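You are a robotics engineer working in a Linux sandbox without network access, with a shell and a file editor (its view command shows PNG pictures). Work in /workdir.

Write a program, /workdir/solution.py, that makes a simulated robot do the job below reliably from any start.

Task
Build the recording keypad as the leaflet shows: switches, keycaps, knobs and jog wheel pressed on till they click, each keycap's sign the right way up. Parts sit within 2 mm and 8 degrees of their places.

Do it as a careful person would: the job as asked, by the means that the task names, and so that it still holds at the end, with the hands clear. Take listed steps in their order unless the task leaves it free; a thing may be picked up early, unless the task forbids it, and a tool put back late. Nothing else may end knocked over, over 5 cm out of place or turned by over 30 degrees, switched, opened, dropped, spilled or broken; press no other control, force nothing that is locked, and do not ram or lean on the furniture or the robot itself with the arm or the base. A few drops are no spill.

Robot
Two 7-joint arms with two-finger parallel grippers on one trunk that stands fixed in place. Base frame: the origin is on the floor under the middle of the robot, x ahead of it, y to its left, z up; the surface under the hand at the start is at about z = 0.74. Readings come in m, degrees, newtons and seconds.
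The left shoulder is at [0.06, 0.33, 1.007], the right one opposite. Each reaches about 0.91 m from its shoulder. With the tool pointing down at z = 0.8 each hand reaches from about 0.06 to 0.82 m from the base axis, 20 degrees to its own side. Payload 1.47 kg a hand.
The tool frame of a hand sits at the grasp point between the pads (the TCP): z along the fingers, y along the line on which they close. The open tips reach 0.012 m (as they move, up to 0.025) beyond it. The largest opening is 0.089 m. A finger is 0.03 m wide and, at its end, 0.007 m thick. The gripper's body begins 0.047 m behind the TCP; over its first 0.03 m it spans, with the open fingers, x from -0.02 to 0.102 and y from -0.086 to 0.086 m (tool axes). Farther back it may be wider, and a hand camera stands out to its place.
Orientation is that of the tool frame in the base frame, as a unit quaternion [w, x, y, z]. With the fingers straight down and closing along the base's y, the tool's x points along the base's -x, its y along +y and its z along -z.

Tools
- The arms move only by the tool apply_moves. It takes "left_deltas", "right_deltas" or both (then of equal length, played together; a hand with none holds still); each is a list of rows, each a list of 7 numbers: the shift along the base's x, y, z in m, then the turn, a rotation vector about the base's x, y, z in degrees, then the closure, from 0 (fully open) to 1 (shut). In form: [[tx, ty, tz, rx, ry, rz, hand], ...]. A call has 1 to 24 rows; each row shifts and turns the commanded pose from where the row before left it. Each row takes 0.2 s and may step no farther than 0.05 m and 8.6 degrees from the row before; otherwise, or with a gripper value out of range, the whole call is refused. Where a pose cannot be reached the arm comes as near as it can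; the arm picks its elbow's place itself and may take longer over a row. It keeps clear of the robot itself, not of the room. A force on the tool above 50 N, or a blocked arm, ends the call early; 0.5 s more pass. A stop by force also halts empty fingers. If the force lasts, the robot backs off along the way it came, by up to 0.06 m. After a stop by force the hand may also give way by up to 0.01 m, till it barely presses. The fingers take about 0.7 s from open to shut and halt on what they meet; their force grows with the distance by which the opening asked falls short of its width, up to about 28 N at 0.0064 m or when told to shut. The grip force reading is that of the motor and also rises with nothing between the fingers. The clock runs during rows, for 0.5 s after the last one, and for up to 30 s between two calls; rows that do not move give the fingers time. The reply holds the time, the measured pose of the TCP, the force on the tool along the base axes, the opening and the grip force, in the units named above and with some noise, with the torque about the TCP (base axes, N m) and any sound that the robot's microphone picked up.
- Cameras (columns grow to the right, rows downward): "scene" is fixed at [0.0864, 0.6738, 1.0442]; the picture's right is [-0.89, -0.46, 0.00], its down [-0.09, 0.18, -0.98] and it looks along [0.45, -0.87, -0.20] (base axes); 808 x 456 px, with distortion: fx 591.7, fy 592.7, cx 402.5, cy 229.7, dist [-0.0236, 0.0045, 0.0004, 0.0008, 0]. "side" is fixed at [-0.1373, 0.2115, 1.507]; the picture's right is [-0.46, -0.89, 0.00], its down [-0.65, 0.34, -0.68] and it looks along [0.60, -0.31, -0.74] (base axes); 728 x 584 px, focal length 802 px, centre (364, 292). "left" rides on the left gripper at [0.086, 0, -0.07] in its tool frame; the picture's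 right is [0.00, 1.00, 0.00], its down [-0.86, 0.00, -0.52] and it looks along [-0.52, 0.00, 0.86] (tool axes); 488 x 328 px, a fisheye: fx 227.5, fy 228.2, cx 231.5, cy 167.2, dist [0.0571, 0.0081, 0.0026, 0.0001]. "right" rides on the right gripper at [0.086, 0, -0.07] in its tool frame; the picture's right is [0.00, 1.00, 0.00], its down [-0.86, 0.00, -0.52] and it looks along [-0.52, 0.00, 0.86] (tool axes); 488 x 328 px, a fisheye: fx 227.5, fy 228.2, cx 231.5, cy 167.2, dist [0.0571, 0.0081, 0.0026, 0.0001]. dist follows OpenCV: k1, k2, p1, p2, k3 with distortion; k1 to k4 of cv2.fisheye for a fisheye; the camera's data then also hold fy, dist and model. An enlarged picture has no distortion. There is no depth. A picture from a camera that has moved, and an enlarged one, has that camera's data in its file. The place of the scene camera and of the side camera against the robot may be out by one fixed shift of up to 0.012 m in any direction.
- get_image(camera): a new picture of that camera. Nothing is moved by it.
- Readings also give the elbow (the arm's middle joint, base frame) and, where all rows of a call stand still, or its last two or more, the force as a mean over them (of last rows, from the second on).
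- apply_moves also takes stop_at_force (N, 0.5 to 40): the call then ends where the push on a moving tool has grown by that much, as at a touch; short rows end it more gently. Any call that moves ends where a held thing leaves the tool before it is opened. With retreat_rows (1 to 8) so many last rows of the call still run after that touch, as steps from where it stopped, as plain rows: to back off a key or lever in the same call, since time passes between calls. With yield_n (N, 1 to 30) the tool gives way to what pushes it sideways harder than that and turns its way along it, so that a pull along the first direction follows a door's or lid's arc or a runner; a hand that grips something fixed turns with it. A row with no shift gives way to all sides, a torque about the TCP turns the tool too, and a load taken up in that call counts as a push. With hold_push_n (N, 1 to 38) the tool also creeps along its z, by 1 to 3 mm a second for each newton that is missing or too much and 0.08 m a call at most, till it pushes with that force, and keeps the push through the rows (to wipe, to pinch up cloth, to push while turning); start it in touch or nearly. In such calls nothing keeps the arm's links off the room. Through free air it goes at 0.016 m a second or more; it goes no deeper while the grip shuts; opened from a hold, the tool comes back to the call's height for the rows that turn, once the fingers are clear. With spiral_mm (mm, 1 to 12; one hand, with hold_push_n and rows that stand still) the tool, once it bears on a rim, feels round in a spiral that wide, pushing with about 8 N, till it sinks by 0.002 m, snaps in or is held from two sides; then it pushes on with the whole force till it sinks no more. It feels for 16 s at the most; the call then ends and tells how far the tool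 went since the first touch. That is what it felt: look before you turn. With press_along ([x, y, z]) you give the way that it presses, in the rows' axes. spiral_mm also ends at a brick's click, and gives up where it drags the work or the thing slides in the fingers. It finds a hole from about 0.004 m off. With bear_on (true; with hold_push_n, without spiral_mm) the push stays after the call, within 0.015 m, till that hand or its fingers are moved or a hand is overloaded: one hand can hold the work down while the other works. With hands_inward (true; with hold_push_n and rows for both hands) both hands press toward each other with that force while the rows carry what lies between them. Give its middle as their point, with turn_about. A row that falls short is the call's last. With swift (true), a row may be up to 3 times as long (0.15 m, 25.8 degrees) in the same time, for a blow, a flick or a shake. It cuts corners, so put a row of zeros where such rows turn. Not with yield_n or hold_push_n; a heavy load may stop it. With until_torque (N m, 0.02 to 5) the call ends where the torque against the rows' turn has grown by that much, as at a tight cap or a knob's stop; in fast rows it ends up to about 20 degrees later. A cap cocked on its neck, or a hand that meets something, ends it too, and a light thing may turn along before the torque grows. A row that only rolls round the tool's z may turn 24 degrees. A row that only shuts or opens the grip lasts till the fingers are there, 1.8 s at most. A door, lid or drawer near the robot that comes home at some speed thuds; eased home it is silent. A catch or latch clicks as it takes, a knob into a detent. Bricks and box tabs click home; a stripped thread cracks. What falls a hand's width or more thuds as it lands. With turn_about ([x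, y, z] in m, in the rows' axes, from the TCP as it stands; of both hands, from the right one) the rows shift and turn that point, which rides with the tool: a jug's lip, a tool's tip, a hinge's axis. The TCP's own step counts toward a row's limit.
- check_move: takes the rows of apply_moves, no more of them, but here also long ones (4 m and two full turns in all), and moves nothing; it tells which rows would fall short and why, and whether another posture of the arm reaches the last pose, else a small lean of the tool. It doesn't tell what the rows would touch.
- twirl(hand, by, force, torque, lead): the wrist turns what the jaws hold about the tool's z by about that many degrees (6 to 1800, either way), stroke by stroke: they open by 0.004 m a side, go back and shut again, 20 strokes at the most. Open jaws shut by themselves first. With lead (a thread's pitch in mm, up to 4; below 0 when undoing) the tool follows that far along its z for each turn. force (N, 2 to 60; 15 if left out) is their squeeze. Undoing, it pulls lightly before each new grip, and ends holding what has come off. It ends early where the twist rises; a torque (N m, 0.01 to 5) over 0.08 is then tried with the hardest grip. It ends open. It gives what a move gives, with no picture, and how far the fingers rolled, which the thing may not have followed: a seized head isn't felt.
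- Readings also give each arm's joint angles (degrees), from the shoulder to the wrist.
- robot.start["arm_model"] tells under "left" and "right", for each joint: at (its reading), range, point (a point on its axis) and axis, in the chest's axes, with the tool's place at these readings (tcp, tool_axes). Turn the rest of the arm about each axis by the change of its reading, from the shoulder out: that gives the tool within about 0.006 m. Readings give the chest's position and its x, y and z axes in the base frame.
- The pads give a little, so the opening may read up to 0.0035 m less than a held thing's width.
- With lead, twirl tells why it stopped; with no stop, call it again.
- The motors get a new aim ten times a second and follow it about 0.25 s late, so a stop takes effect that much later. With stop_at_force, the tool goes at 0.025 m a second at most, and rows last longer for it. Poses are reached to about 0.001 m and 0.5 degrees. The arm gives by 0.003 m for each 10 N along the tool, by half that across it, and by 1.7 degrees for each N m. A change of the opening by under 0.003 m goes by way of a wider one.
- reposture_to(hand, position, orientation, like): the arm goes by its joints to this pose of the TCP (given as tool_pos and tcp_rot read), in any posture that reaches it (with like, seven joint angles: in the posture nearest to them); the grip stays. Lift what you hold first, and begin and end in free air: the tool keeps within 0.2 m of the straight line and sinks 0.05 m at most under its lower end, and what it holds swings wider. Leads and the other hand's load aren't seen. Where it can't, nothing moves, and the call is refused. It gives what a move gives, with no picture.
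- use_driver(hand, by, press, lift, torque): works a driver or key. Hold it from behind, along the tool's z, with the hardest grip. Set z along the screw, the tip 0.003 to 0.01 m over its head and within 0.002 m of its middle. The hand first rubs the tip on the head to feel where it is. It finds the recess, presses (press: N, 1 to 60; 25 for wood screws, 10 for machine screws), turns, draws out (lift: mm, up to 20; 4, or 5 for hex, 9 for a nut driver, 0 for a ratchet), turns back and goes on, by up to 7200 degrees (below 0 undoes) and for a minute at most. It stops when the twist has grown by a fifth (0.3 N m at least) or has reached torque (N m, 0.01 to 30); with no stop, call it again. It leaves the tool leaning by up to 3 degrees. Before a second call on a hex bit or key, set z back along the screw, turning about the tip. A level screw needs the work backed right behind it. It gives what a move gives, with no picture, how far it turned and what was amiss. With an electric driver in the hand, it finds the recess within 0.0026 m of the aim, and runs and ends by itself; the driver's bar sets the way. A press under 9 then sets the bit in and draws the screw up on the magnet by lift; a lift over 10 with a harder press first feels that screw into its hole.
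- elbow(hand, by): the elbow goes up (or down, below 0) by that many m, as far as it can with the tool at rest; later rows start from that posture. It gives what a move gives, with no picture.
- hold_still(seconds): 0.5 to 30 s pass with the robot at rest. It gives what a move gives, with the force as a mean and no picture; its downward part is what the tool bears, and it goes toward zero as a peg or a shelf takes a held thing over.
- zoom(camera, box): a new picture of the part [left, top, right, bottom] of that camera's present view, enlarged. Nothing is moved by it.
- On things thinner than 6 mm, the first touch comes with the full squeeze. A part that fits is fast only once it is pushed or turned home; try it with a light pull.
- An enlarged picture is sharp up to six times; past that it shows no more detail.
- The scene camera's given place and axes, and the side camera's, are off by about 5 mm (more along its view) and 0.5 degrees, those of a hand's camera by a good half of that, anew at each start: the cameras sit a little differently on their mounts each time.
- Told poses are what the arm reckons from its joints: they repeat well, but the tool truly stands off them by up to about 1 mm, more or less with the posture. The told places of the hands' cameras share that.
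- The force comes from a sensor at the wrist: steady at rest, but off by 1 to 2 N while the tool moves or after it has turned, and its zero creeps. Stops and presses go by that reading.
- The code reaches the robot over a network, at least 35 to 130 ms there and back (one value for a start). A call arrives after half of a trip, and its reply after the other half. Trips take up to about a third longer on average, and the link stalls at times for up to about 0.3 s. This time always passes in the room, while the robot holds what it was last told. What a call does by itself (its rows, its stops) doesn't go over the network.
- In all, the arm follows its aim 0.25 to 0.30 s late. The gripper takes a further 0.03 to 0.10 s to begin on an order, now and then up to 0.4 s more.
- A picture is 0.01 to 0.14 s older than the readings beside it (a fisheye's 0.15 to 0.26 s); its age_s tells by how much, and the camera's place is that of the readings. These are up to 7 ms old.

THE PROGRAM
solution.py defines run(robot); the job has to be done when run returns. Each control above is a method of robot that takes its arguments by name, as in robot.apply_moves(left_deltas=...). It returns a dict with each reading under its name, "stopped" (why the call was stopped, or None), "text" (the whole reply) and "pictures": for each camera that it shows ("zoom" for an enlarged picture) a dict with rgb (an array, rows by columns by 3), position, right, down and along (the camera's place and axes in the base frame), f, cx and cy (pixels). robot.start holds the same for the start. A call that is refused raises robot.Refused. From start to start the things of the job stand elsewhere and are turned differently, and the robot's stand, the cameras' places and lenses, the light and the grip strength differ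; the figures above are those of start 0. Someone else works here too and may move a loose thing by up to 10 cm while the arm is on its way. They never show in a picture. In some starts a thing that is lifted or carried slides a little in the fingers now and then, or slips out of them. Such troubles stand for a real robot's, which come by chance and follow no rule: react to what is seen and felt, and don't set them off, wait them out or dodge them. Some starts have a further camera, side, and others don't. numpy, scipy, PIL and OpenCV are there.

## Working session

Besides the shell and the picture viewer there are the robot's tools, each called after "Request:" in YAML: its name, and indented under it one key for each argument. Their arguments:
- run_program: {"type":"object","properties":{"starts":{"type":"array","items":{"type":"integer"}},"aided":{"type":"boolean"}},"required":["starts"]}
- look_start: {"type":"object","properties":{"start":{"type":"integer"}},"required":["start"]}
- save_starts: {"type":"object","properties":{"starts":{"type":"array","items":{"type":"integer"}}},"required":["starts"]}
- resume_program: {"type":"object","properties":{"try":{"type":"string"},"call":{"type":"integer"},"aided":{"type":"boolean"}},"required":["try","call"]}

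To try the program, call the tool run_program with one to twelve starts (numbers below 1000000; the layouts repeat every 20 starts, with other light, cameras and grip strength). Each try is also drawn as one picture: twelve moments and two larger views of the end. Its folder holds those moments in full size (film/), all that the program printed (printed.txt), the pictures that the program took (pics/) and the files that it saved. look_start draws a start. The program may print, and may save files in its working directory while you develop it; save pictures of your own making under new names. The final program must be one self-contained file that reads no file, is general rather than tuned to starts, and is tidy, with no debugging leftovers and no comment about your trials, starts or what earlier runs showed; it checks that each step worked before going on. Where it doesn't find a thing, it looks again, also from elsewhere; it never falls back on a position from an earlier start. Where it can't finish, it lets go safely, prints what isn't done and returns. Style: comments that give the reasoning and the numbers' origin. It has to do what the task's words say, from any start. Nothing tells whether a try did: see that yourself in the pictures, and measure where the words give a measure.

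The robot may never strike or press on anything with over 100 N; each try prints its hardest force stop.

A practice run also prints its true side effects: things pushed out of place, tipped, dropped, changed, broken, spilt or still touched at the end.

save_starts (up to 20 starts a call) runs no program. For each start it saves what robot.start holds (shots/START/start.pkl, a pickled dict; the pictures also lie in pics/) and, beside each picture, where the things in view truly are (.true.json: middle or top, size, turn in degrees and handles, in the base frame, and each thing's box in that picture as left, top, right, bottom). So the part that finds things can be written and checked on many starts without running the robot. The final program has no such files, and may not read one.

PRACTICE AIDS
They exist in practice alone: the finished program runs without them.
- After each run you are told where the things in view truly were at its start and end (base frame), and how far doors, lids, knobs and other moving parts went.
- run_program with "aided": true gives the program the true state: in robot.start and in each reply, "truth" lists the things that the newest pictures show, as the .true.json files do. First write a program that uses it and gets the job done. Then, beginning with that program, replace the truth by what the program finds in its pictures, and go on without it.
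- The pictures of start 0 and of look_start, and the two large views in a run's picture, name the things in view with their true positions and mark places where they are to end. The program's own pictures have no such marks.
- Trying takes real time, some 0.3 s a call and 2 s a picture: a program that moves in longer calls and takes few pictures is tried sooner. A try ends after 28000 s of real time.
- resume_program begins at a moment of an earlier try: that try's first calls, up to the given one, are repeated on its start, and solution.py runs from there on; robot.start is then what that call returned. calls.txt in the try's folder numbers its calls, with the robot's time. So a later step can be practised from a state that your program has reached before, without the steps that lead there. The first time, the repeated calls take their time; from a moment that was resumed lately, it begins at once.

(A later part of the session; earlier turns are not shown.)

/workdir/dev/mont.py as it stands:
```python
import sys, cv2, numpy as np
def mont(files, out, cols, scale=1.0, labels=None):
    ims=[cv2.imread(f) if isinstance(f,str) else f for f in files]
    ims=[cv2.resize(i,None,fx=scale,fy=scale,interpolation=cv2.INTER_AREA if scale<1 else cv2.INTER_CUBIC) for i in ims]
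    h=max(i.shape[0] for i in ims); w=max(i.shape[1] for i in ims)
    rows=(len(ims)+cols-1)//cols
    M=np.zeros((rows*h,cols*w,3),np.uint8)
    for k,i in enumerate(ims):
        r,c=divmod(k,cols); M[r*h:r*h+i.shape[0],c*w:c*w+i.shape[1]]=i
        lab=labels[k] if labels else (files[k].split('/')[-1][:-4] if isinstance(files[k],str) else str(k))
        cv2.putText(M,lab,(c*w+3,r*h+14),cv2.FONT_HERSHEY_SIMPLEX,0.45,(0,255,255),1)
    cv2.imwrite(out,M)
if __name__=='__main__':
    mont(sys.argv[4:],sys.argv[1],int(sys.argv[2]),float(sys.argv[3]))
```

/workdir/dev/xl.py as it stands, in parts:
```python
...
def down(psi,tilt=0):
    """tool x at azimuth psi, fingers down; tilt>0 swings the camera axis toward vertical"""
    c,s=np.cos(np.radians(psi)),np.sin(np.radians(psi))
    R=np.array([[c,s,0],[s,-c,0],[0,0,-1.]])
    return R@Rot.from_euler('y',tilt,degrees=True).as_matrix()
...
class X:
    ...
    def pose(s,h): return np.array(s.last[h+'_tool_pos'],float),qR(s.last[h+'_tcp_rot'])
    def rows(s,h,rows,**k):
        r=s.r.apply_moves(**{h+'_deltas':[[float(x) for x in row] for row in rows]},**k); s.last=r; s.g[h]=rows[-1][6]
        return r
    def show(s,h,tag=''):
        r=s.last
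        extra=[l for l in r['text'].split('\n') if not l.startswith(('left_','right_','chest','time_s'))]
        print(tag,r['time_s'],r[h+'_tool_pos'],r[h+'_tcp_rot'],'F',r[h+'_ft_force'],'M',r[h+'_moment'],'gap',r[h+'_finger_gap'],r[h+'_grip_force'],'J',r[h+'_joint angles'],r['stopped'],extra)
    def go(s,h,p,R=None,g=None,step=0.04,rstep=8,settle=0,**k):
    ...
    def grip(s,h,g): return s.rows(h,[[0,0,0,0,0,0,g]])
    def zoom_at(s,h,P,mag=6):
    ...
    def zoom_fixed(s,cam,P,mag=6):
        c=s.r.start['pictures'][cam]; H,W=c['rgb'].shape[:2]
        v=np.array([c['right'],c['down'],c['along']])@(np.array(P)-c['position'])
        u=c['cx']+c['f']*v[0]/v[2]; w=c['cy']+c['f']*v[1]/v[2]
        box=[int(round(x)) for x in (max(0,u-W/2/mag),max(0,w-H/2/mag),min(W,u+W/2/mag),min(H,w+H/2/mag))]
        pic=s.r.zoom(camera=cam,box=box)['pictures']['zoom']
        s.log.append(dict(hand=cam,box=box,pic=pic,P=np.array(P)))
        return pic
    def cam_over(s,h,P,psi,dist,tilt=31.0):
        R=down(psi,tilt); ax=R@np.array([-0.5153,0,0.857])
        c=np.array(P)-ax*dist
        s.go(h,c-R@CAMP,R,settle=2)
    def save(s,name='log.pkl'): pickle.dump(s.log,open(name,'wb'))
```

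View /workdir/view/a.png

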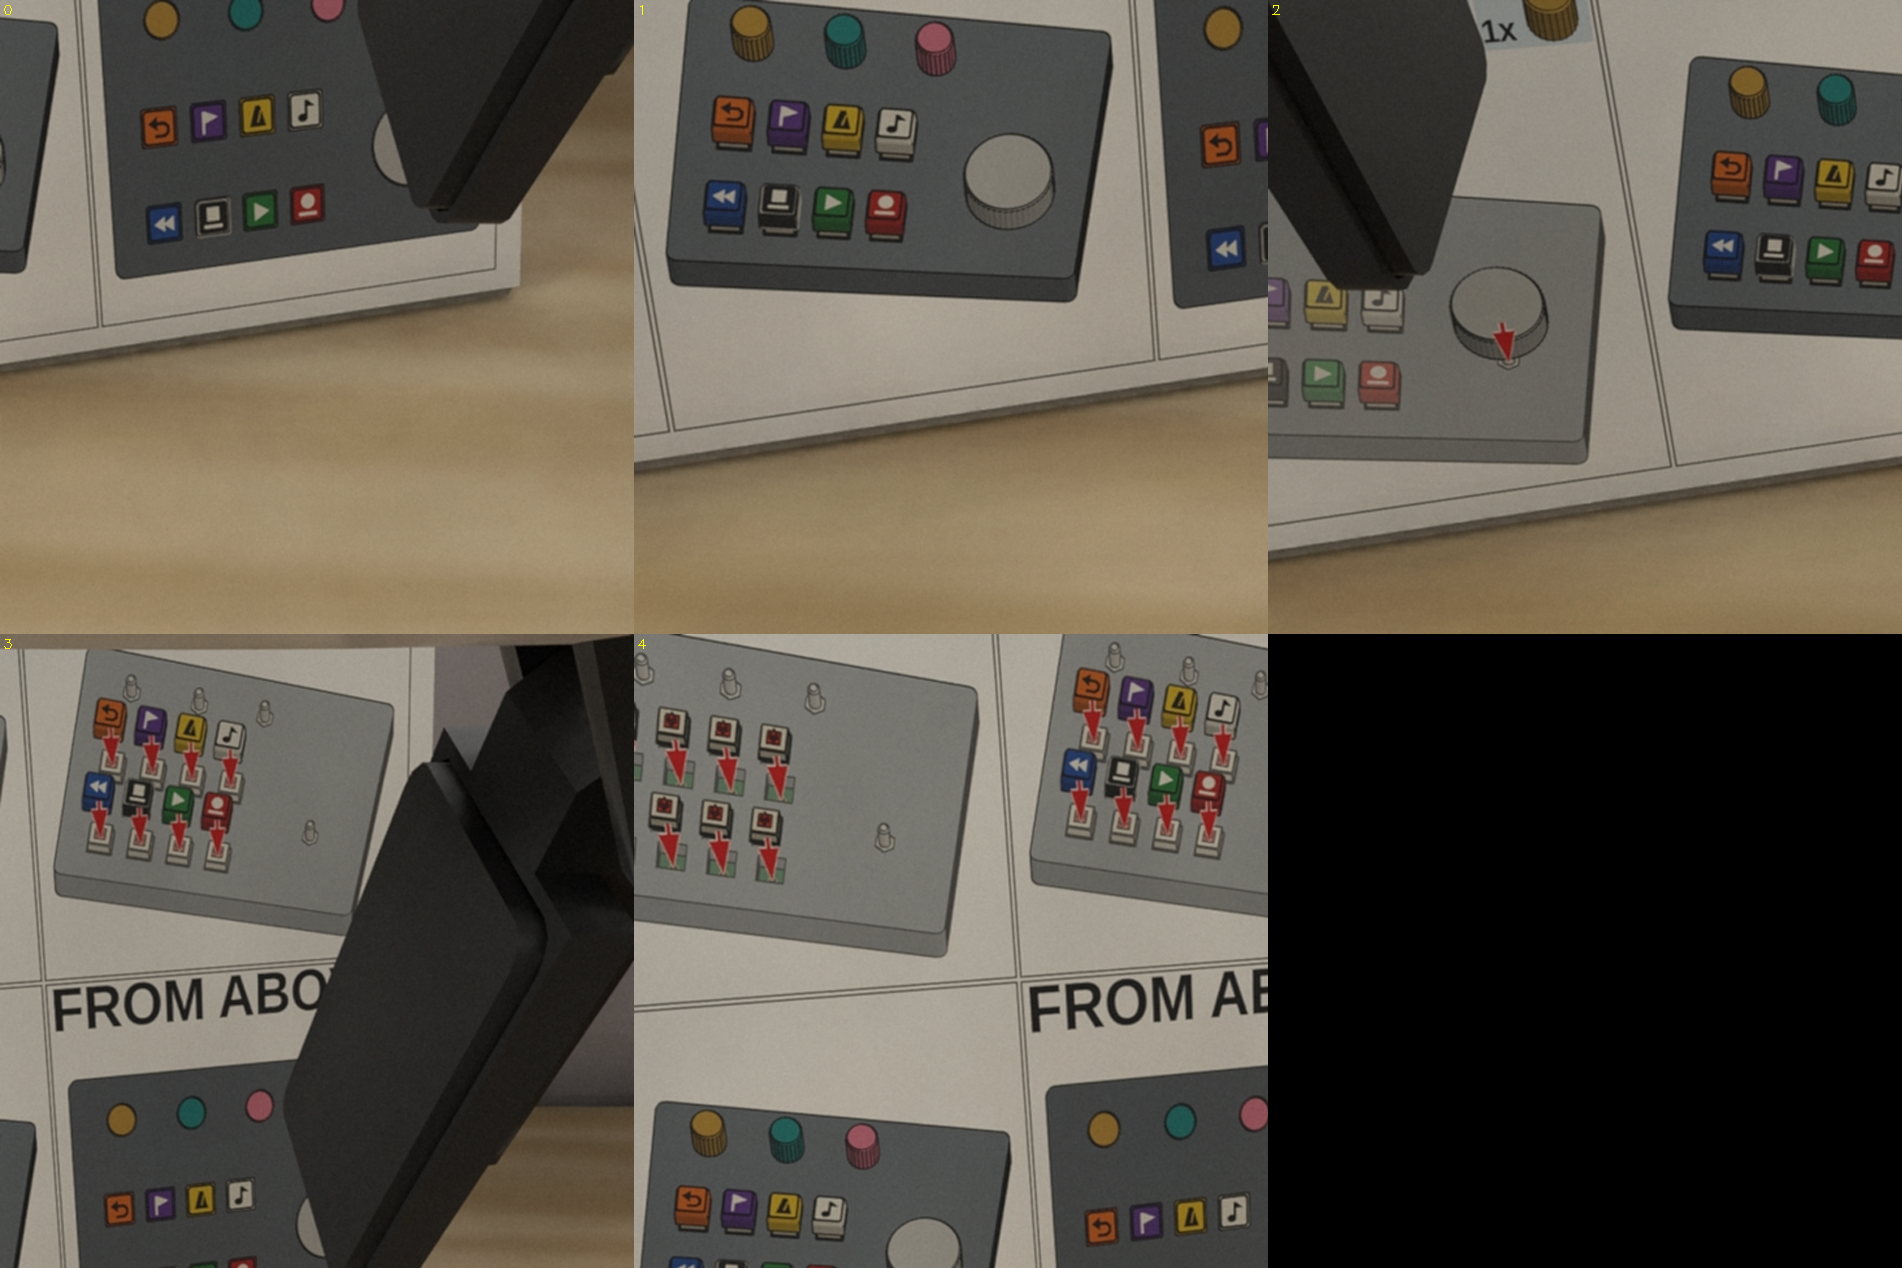

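View /workdir/view/b.png

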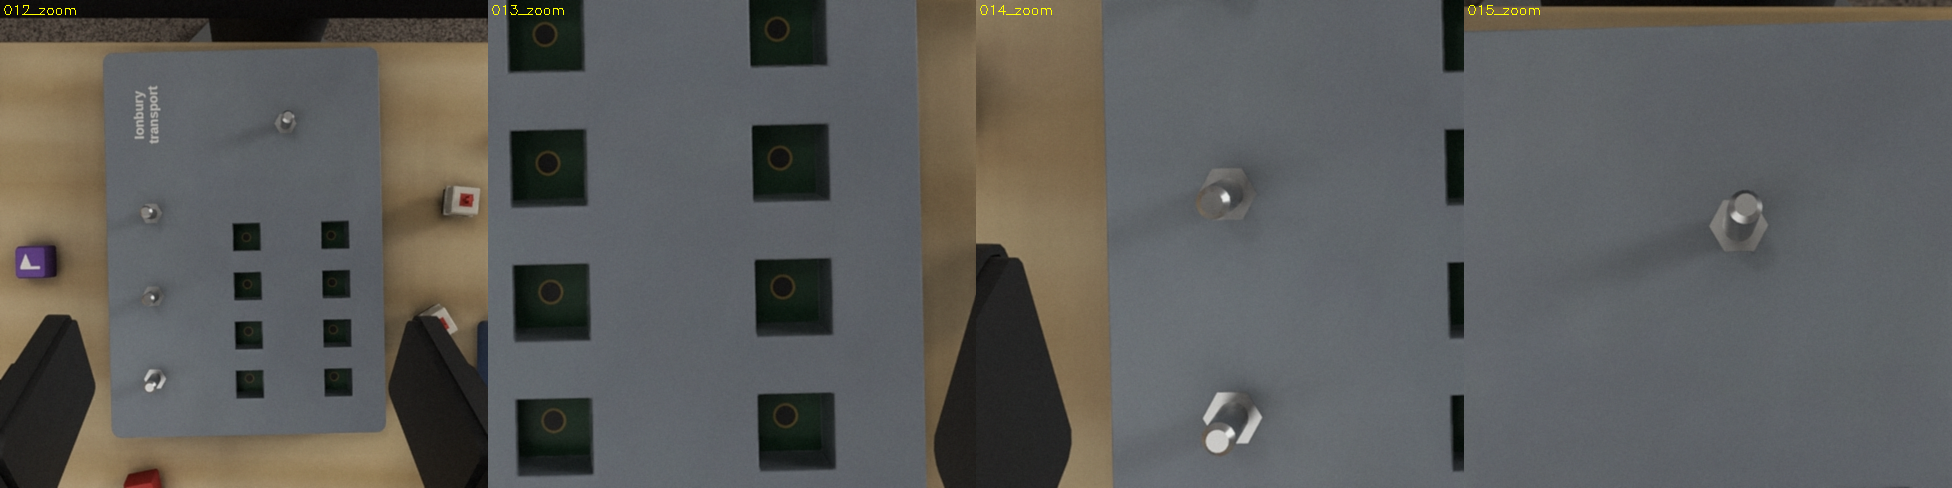

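View /workdir/view/c.png

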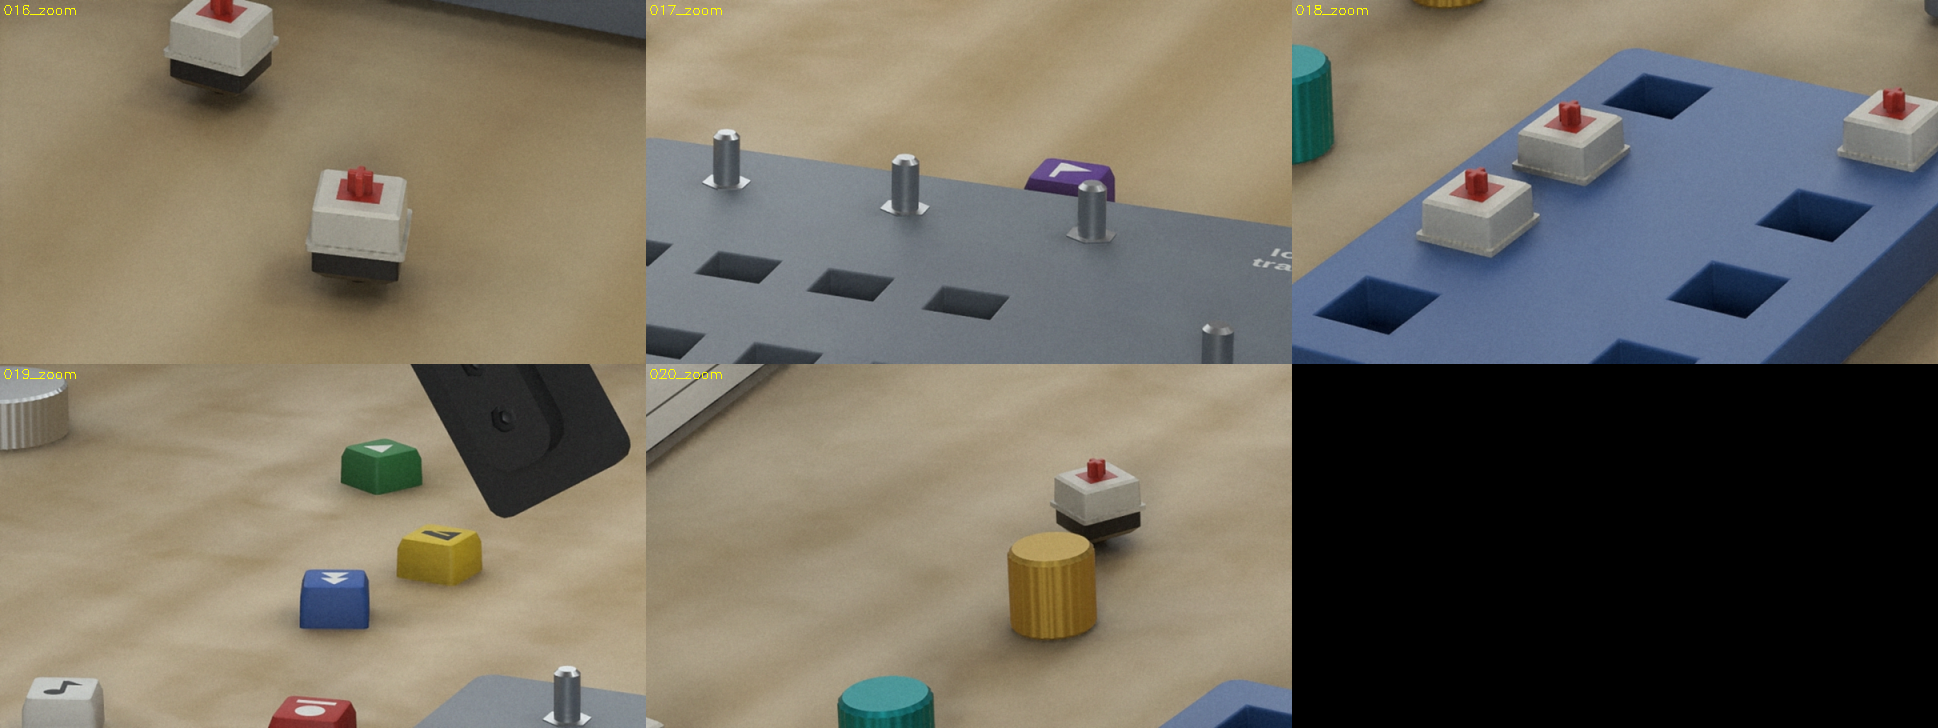

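```bash
cd /workdir; cat > solution.py <<'E'
import sys,os
sys.path.insert(0,'/workdir/dev')
from xl import *
def run(robot):
    x=X(robot); h='left'
    x.go('right',[0.30,-0.45,1.05],down(180))
    C=np.array([0.35,-0.012,0.762])
    x.go(h,[0.40,0.0,0.95],down(180,0))
    for i,psi in enumerate(range(180,480,40)):
        for tilt in ([31,0] if i%2==0 else [0,31]):
            x.cam_over(h,C,psi,0.19,tilt); x.show(h)
            x.zoom_at(h,C,2.4)
    for psi,tilt in ((420,-15),(340,-15),(260,-15),(180,-15)):
        x.go(h,x.pose(h)[0]+[0,0,0.03],down(psi+40,0))
        x.cam_over(h,C,psi,0.19,tilt); x.show(h)
        x.zoom_at(h,C,2.4)
        x.zoom_at(h,[0.31,-0.082,0.768],6)
        x.zoom_at(h,[0.303,0.083,0.749],6)
        x.zoom_at(h,[0.337,-0.149,0.745],6)
    # fingers seen from the side
    x.go(h,[0.30,0.25,0.86],down(207.35),settle=2); x.show(h)
    for g in (0,0.3,0.6,0.75,0.85,1):
        x.grip(h,g); x.rows(h,[[0,0,0,0,0,0,g]]*3); x.show(h,'g%g'%g)
        x.zoom_fixed('scene',x.pose(h)[0],3.5)
        x.zoom_at(h,x.pose(h)[0]+[0,0,-0.01],2.0)
    x.grip(h,0.75)
    x.go(h,[0.30,0.25,0.86],down(297.35),settle=2); x.show(h)
    x.zoom_fixed('scene',x.pose(h)[0],5)
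    x.zoom_fixed('scene',x.pose(h)[0]+[0,0,0.07],1.7)
    x.save()
E
```

```text
(no output)
```

Request:
run_program:
  starts: [0]

```text
start 0: the program ran to its end; ended at 79 s after 87 calls; force stops 0; side effects: none; picture: runs/004_start0/film.png
truly, at the start (base frame, m): keypad case middle [0.326, -0.034, 0.757], turned -179.0 degrees; key switch middle [0.26, 0.135, 0.749], turned 103.0 degrees; key switch middle [0.303, 0.083, 0.749], turned -5.0 degrees; key switch middle [0.369, 0.069, 0.749], turned -148.0 degrees; key switch middle [0.387, 0.115, 0.754], turned -90.0 degrees; key switch middle [0.544, 0.171, 0.749], turned 171.0 degrees; key switch middle [0.437, 0.175, 0.754], turned -90.0 degrees; key switch middle [0.437, 0.145, 0.754], turned -90.0 degrees; key switch middle [0.534, 0.024, 0.749], turned -116.0 degrees; blue keycap middle [0.503, -0.183, 0.745], turned -66.0 degrees; black keycap middle [0.465, -0.396, 0.745], turned 80.0 degrees; green keycap middle [0.545, -0.304, 0.745], turned -117.0 degrees; red keycap middle [0.464, -0.09, 0.745], turned 11.0 degrees; orange keycap middle [0.431, -0.324, 0.745], turned 29.0 degrees; purple keycap middle [0.337, -0.149, 0.745], turned -179.0 degrees; yellow keycap middle [0.494, -0.231, 0.745], turned -94.0 degrees
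truly, at the end (base frame, m): keypad case middle [0.326, -0.034, 0.757], turned -179.0 degrees; key switch middle [0.26, 0.135, 0.749], turned 103.0 degrees; key switch middle [0.303, 0.083, 0.749], turned -5.0 degrees; key switch middle [0.369, 0.069, 0.749], turned -148.0 degrees; key switch middle [0.387, 0.115, 0.754], turned -90.0 degrees; key switch middle [0.544, 0.171, 0.749], turned 171.0 degrees; key switch middle [0.437, 0.175, 0.754], turned -90.0 degrees; key switch middle [0.437, 0.145, 0.754], turned -90.0 degrees; key switch middle [0.534, 0.024, 0.749], turned -116.0 degrees; blue keycap middle [0.503, -0.183, 0.745], turned -66.0 degrees; black keycap middle [0.465, -0.396, 0.745], turned 80.0 degrees; green keycap middle [0.545, -0.304, 0.745], turned -117.0 degrees; red keycap middle [0.464, -0.09, 0.745], turned 11.0 degrees; orange keycap middle [0.431, -0.324, 0.745], turned 29.0 degrees; purple keycap middle [0.337, -0.149, 0.745], turned -179.0 degrees; yellow keycap middle [0.494, -0.231, 0.745], turned -94.0 degrees
0 J [-118.2, 49.5, 133.0, 165.1, -39.7, 60.5, -103.3] None ["left joints allow a turn about the tool's z of: [90.0, -300.0]"]
g0 62.1 [0.2995, 0.2505, 0.8603] [-0.001, -0.237, 0.972, 0.001] F [-0.8, -0.4, -0.2] M [0.06, -0.11, 0.0] gap 0.0888 0.1 J [-118.2, 49.5, 133.0, 165.1, -39.7, 60.5, -103.3] None ["left joints allow a turn about the tool's z of: [90.0, -300.0]"]
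zoom left [109, 109, 353, 328] 356.5 245.0 133.7 (488, 488, 3) 1.57 times; it has an f, cx and cy of its own
g0.3 64.5 [0.2995, 0.2505, 0.8603] [-0.001, -0.237, 0.972, 0.001] F [-0.6, -0.5, 0.0] M [0.08, -0.08, 0.0] gap 0.0622 0.1 J [-118.2, 49.5, 133.0, 165.1, -39.7, 60.5, -103.3] None ["left joints allow a turn about the tool's z of: [90.0, -300.0]"]
zoom left [109, 109, 353, 328] 356.5 245.0 133.7 (488, 488, 3) 1.57 times; it has an f, cx and cy of its own
g0.6 67.0 [0.2995, 0.2505, 0.8603] [-0.001, -0.237, 0.972, 0.001] F [-0.9, -0.3, -0.2] M [0.04, -0.13, 0.0] gap 0.0359 0.1 J [-118.2, 49.5, 133.0, 165.1, -39.7, 60.5, -103.3] None ["left joints allow a turn about the tool's z of: [90.0, -300.0]"]
zoom left [109, 109, 353, 328] 356.5 245.0 133.7 (488, 488, 3) 1.57 times; it has an f, cx and cy of its own
g0.75 69.4 [0.2995, 0.2505, 0.8603] [-0.001, -0.237, 0.972, 0.001] F [-0.7, -0.3, -0.3] M [0.05, -0.11, 0.0] gap 0.0218 0.1 J [-118.2, 49.5, 133.0, 165.1, -39.7, 60.5, -103.3] None ["left joints allow a turn about the tool's z of: [90.0, -300.0]"]
zoom left [109, 109, 353, 328] 356.5 245.0 133.7 (488, 488, 3) 1.57 times; it has an f, cx and cy of its own
g0.85 71.9 [0.2995, 0.2505, 0.8603] [-0.001, -0.237, 0.972, 0.001] F [-0.6, -0.2, -0.1] M [0.04, -0.09, 0.0] gap 0.0129 0.1 J [-118.2, 49.5, 133.0, 165.1, -39.7, 60.5, -103.3] None ["left joints allow a turn about the tool's z of: [90.0, -300.0]"]
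zoom left [109, 109, 353, 328] 356.5 245.0 133.7 (488, 488, 3) 1.57 times; it has an f, cx and cy of its own
g1 74.3 [0.2995, 0.2505, 0.8603] [-0.001, -0.237, 0.972, 0.001] F [-0.5, -0.4, 0.0] M [0.06, -0.07, -0.01] gap 0.0 21.9 J [-118.2, 49.5, 133.0, 165.1, -39.7, 60.5, -103.3] None ["left joints allow a turn about the tool's z of: [90.0, -300.0]"]
zoom left [109, 109, 353, 328] 356.5 245.0 133.7 (488, 488, 3) 1.57 times; it has an f, cx and cy of its own
 78.9 [0.2997, 0.2504, 0.8604] [0.001, 0.854, -0.521, -0.002] F [-2.6, -1.2, 0.0] M [0.19, -0.39, 0.0] gap 0.0218 0.2 J [-134.8, 40.6, 150.1, 166.5, -23.9, 52.8, -26.1] None ["left joints allow a turn about the tool's z of: [180.0, -210.0]"]
```

```bash
cd /workdir; cut -c1-230 runs/004_start0/printed.txt | grep -v '^zoom' | head -30; python3 - <<'E'
import sys; sys.path.insert(0,'dev')
from mont import *
import glob
f=sorted(glob.glob('runs/004_start0/pics/*zoom.png'))
print(len(f))
mont(f[:16],'view/a.png',6,0.65)
mont(f[16:32],'view/b.png',4,0.8)
mont(f[32:],'view/c.png',4,0.6)
E
```

```text
 7.8 [0.3874, -0.012, 0.8481] [-0.266, 0.001, 0.964, -0.001] F [0.1, 0.5, 0.2] M [-0.06, 0.0, 0.03] gap 0.0888 0.0 J [38.7, 27.6, -1.4, 100.1, 19.2, 78.4, -151.1] None ["left joints allow a turn about the tool's z of: [30.0, -350.
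 9.8 [0.3384, -0.0122, 0.8547] [0.0, -0.001, 1.0, -0.001] F [0.1, 0.3, 0.1] M [-0.05, 0.01, 0.0] gap 0.0888 0.1 J [50.8, 3.9, 0.0, 132.4, 0.1, 43.6, -129.1] None ["left joints allow a turn about the tool's z of: [40.0, -300.0]"]
 11.9 [0.3409, -0.0197, 0.8548] [0.0, -0.342, 0.94, 0.0] F [-0.9, -0.5, 0.0] M [0.08, -0.14, -0.01] gap 0.0888 0.1 J [51.8, 5.2, -0.6, 130.8, 0.0, 44.0, -88.8] None ["left joints allow a turn about the tool's z of: [80.0, -260.0]"
 13.8 [0.3789, 0.0123, 0.8476] [-0.253, -0.329, 0.905, -0.09] F [-0.8, 0.0, -0.1] M [-0.01, -0.1, 0.04] gap 0.0888 0.0 J [40.1, 13.6, -8.3, 123.0, 36.8, 60.2, -131.6] None ["left joints allow a turn about the tool's z of: [40.0, -
 16.1 [0.356, 0.0251, 0.8474] [-0.205, -0.619, 0.738, -0.171] F [-1.4, -0.6, -0.5] M [0.04, -0.17, 0.09] gap 0.0888 0.0 J [43.0, -1.9, -5.5, 145.6, 55.0, 33.7, -108.7] None ["left joints allow a turn about the tool's z of: [60.0, 
 18.0 [0.349, -0.0234, 0.8549] [0.0, -0.642, 0.767, -0.003] F [-1.9, -1.0, 0.0] M [0.16, -0.28, -0.01] gap 0.0888 0.1 J [49.5, 6.3, 1.3, 129.4, -0.2, 43.9, -49.3] None ["left joints allow a turn about the tool's z of: [130.0, -220
 20.4 [0.356, -0.0226, 0.8549] [0.0, 0.866, -0.499, -0.001] F [-2.8, -1.5, 0.2] M [0.23, -0.41, 0.0] gap 0.0888 0.0 J [50.7, 7.2, -0.7, 128.2, 0.1, 44.7, -10.0] None ["left joints allow a turn about the tool's z of: [160.0, -190.0
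 22.4 [0.3306, 0.0208, 0.8476] [0.134, 0.833, -0.484, 0.231] F [-2.3, -1.1, 0.1] M [0.17, -0.28, 0.19] gap 0.0888 0.0 J [93.3, -9.1, -35.6, 158.3, 60.7, -3.9, -65.3] None ["left joints allow a turn about the tool's z of: [220.0, -
 25.0 [0.3149, 0.0004, 0.8477] [0.045, 0.95, -0.163, 0.263] F [-2.6, -1.6, 0.0] M [0.22, -0.33, 0.18] gap 0.0888 0.0 J [-17.0, -28.8, 86.3, 156.9, 36.6, 6.9, 18.6] None ["left joints allow a turn about the tool's z of: [260.0, -18
 26.9 [0.3616, -0.0162, 0.8552] [0.003, 0.984, -0.178, 0.0] F [-2.9, -1.6, 0.0] M [0.24, -0.43, 0.0] gap 0.0888 0.0 J [-61.7, -21.3, 108.0, 127.4, 27.6, 49.0, 8.1] None ["left joints allow a turn about the tool's z of: [200.0, -19
 29.3 [0.3609, -0.0071, 0.8543] [-0.002, 0.984, 0.176, -0.002] F [-3.2, -1.6, 0.0] M [0.25, -0.48, 0.0] gap 0.0888 0.1 J [-56.1, -29.2, 100.2, 127.7, 36.8, 53.3, 41.7] None ["left joints allow a turn about the tool's z of: [240.0,
 31.5 [0.3142, -0.0252, 0.8487] [-0.045, 0.948, 0.168, 0.265] F [-2.4, -1.6, 0.0] M [0.22, -0.31, 0.05] gap 0.0888 0.0 J [-29.5, -46.5, 95.8, 137.6, 24.6, 38.2, 69.5] None ["left joints allow a turn about the tool's z of: [290.0, 
 33.9 [0.3311, -0.0448, 0.8468] [-0.134, 0.835, 0.481, 0.23] F [-2.2, -1.6, 0.0] M [0.22, -0.29, -0.1] gap 0.0888 0.0 J [-52.1, -53.5, 104.9, 111.7, 24.9, 68.3, 101.3] None ["left joints allow a turn about the tool's z of: [310.0,
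 35.8 [0.3561, -0.0013, 0.8549] [0.0, 0.867, 0.499, 0.0] F [-2.6, -1.3, 0.2] M [0.21, -0.38, 0.0] gap 0.0888 0.0 J [-53.0, -28.7, 97.6, 129.6, 36.8, 52.5, 81.2] None ["left joints allow a turn about the tool's z of: [280.0, -110.0
 38.1 [0.3479, 0.0001, 0.8552] [0.001, 0.642, 0.767, 0.003] F [-2.0, -1.2, 0.2] M [0.18, -0.3, 0.0] gap 0.0888 0.0 J [-49.0, -38.0, 92.5, 129.9, 46.1, 58.0, 115.5] None ["left joints allow a turn about the tool's z of: [320.0, -70
 40.0 [0.3568, -0.0498, 0.8475] [-0.207, 0.62, 0.738, 0.169] F [-1.8, -1.4, -0.1] M [0.19, -0.23, -0.16] gap 0.0888 0.0 J [-75.6, -57.3, 111.9, 89.4, 31.2, 92.0, 130.5] None ["left joints allow a turn about the tool's z of: [330.0
 43.8 [0.368, 0.0192, 0.8487] [0.067, 0.858, 0.497, -0.113] F [-2.6, -0.9, 0.1] M [0.14, -0.38, 0.07] gap 0.0888 0.2 J [-62.4, -17.5, 100.4, 133.9, 44.2, 49.5, 67.5] None ["left joints allow a turn about the tool's z of: [250.0, -
 48.3 [0.3822, -0.0239, 0.8483] [-0.023, 0.977, -0.172, -0.128] F [-2.9, -1.5, 0.2] M [0.22, -0.43, -0.09] gap 0.0888 0.0 J [-88.4, -31.0, 126.3, 108.3, 31.2, 70.9, 3.7] None ["left joints allow a turn about the tool's z of: [190.
 52.8 [0.3444, -0.0471, 0.8476] [0.102, -0.64, 0.757, 0.084] F [-1.9, -1.4, 0.2] M [0.2, -0.27, -0.07] gap 0.0888 0.1 J [-79.6, -24.1, 133.1, 114.6, 7.5, 59.6, -49.6] None ["left joints allow a turn about the tool's z of: [130.0, 
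 57.2 [0.3144, -0.0122, 0.8474] [0.131, -0.002, 0.991, -0.004] F [-0.1, -0.3, 0.0] M [0.05, -0.01, 0.01] gap 0.0888 0.0 J [-77.3, 2.1, 134.3, 143.0, -26.6, 32.5, -101.1] None ["left joints allow a turn about the tool's z of: [70.0
 60.1 [0.2994, 0.2506, 0.8602] [-0.001, -0.237, 0.972, 0.0] F [-0.8, -0.5, -0.1] M [0.07, -0.11, 0.0] gap 0.0888 0.0 J [-118.2, 49.5, 133.0, 165.1, -39.7, 60.5, -103.3] None ["left joints allow a turn about the tool's z of: [90.0,
g0 62.1 [0.2995, 0.2505, 0.8603] [-0.001, -0.237, 0.972, 0.001] F [-0.8, -0.4, -0.2] M [0.06, -0.11, 0.0] gap 0.0888 0.1 J [-118.2, 49.5, 133.0, 165.1, -39.7, 60.5, -103.3] None ["left joints allow a turn about the tool's z of: [9
g0.3 64.5 [0.2995, 0.2505, 0.8603] [-0.001, -0.237, 0.972, 0.001] F [-0.6, -0.5, 0.0] M [0.08, -0.08, 0.0] gap 0.0622 0.1 J [-118.2, 49.5, 133.0, 165.1, -39.7, 60.5, -103.3] None ["left joints allow a turn about the tool's z of: [
g0.6 67.0 [0.2995, 0.2505, 0.8603] [-0.001, -0.237, 0.972, 0.001] F [-0.9, -0.3, -0.2] M [0.04, -0.13, 0.0] gap 0.0359 0.1 J [-118.2, 49.5, 133.0, 165.1, -39.7, 60.5, -103.3] None ["left joints allow a turn about the tool's z of: 
g0.75 69.4 [0.2995, 0.2505, 0.8603] [-0.001, -0.237, 0.972, 0.001] F [-0.7, -0.3, -0.3] M [0.05, -0.11, 0.0] gap 0.0218 0.1 J [-118.2, 49.5, 133.0, 165.1, -39.7, 60.5, -103.3] None ["left joints allow a turn about the tool's z of:
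g0.85 71.9 [0.2995, 0.2505, 0.8603] [-0.001, -0.237, 0.972, 0.001] F [-0.6, -0.2, -0.1] M [0.04, -0.09, 0.0] gap 0.0129 0.1 J [-118.2, 49.5, 133.0, 165.1, -39.7, 60.5, -103.3] None ["left joints allow a turn about the tool's z of:
g1 74.3 [0.2995, 0.2505, 0.8603] [-0.001, -0.237, 0.972, 0.001] F [-0.5, -0.4, 0.0] M [0.06, -0.07, -0.01] gap 0.0 21.9 J [-118.2, 49.5, 133.0, 165.1, -39.7, 60.5, -103.3] None ["left joints allow a turn about the tool's z of: [90
 78.9 [0.2997, 0.2504, 0.8604] [0.001, 0.854, -0.521, -0.002] F [-2.6, -1.2, 0.0] M [0.19, -0.39, 0.0] gap 0.0218 0.2 J [-134.8, 40.6, 150.1, 166.5, -23.9, 52.8, -26.1] None ["left joints allow a turn about the tool's z of: [180.0
46
```

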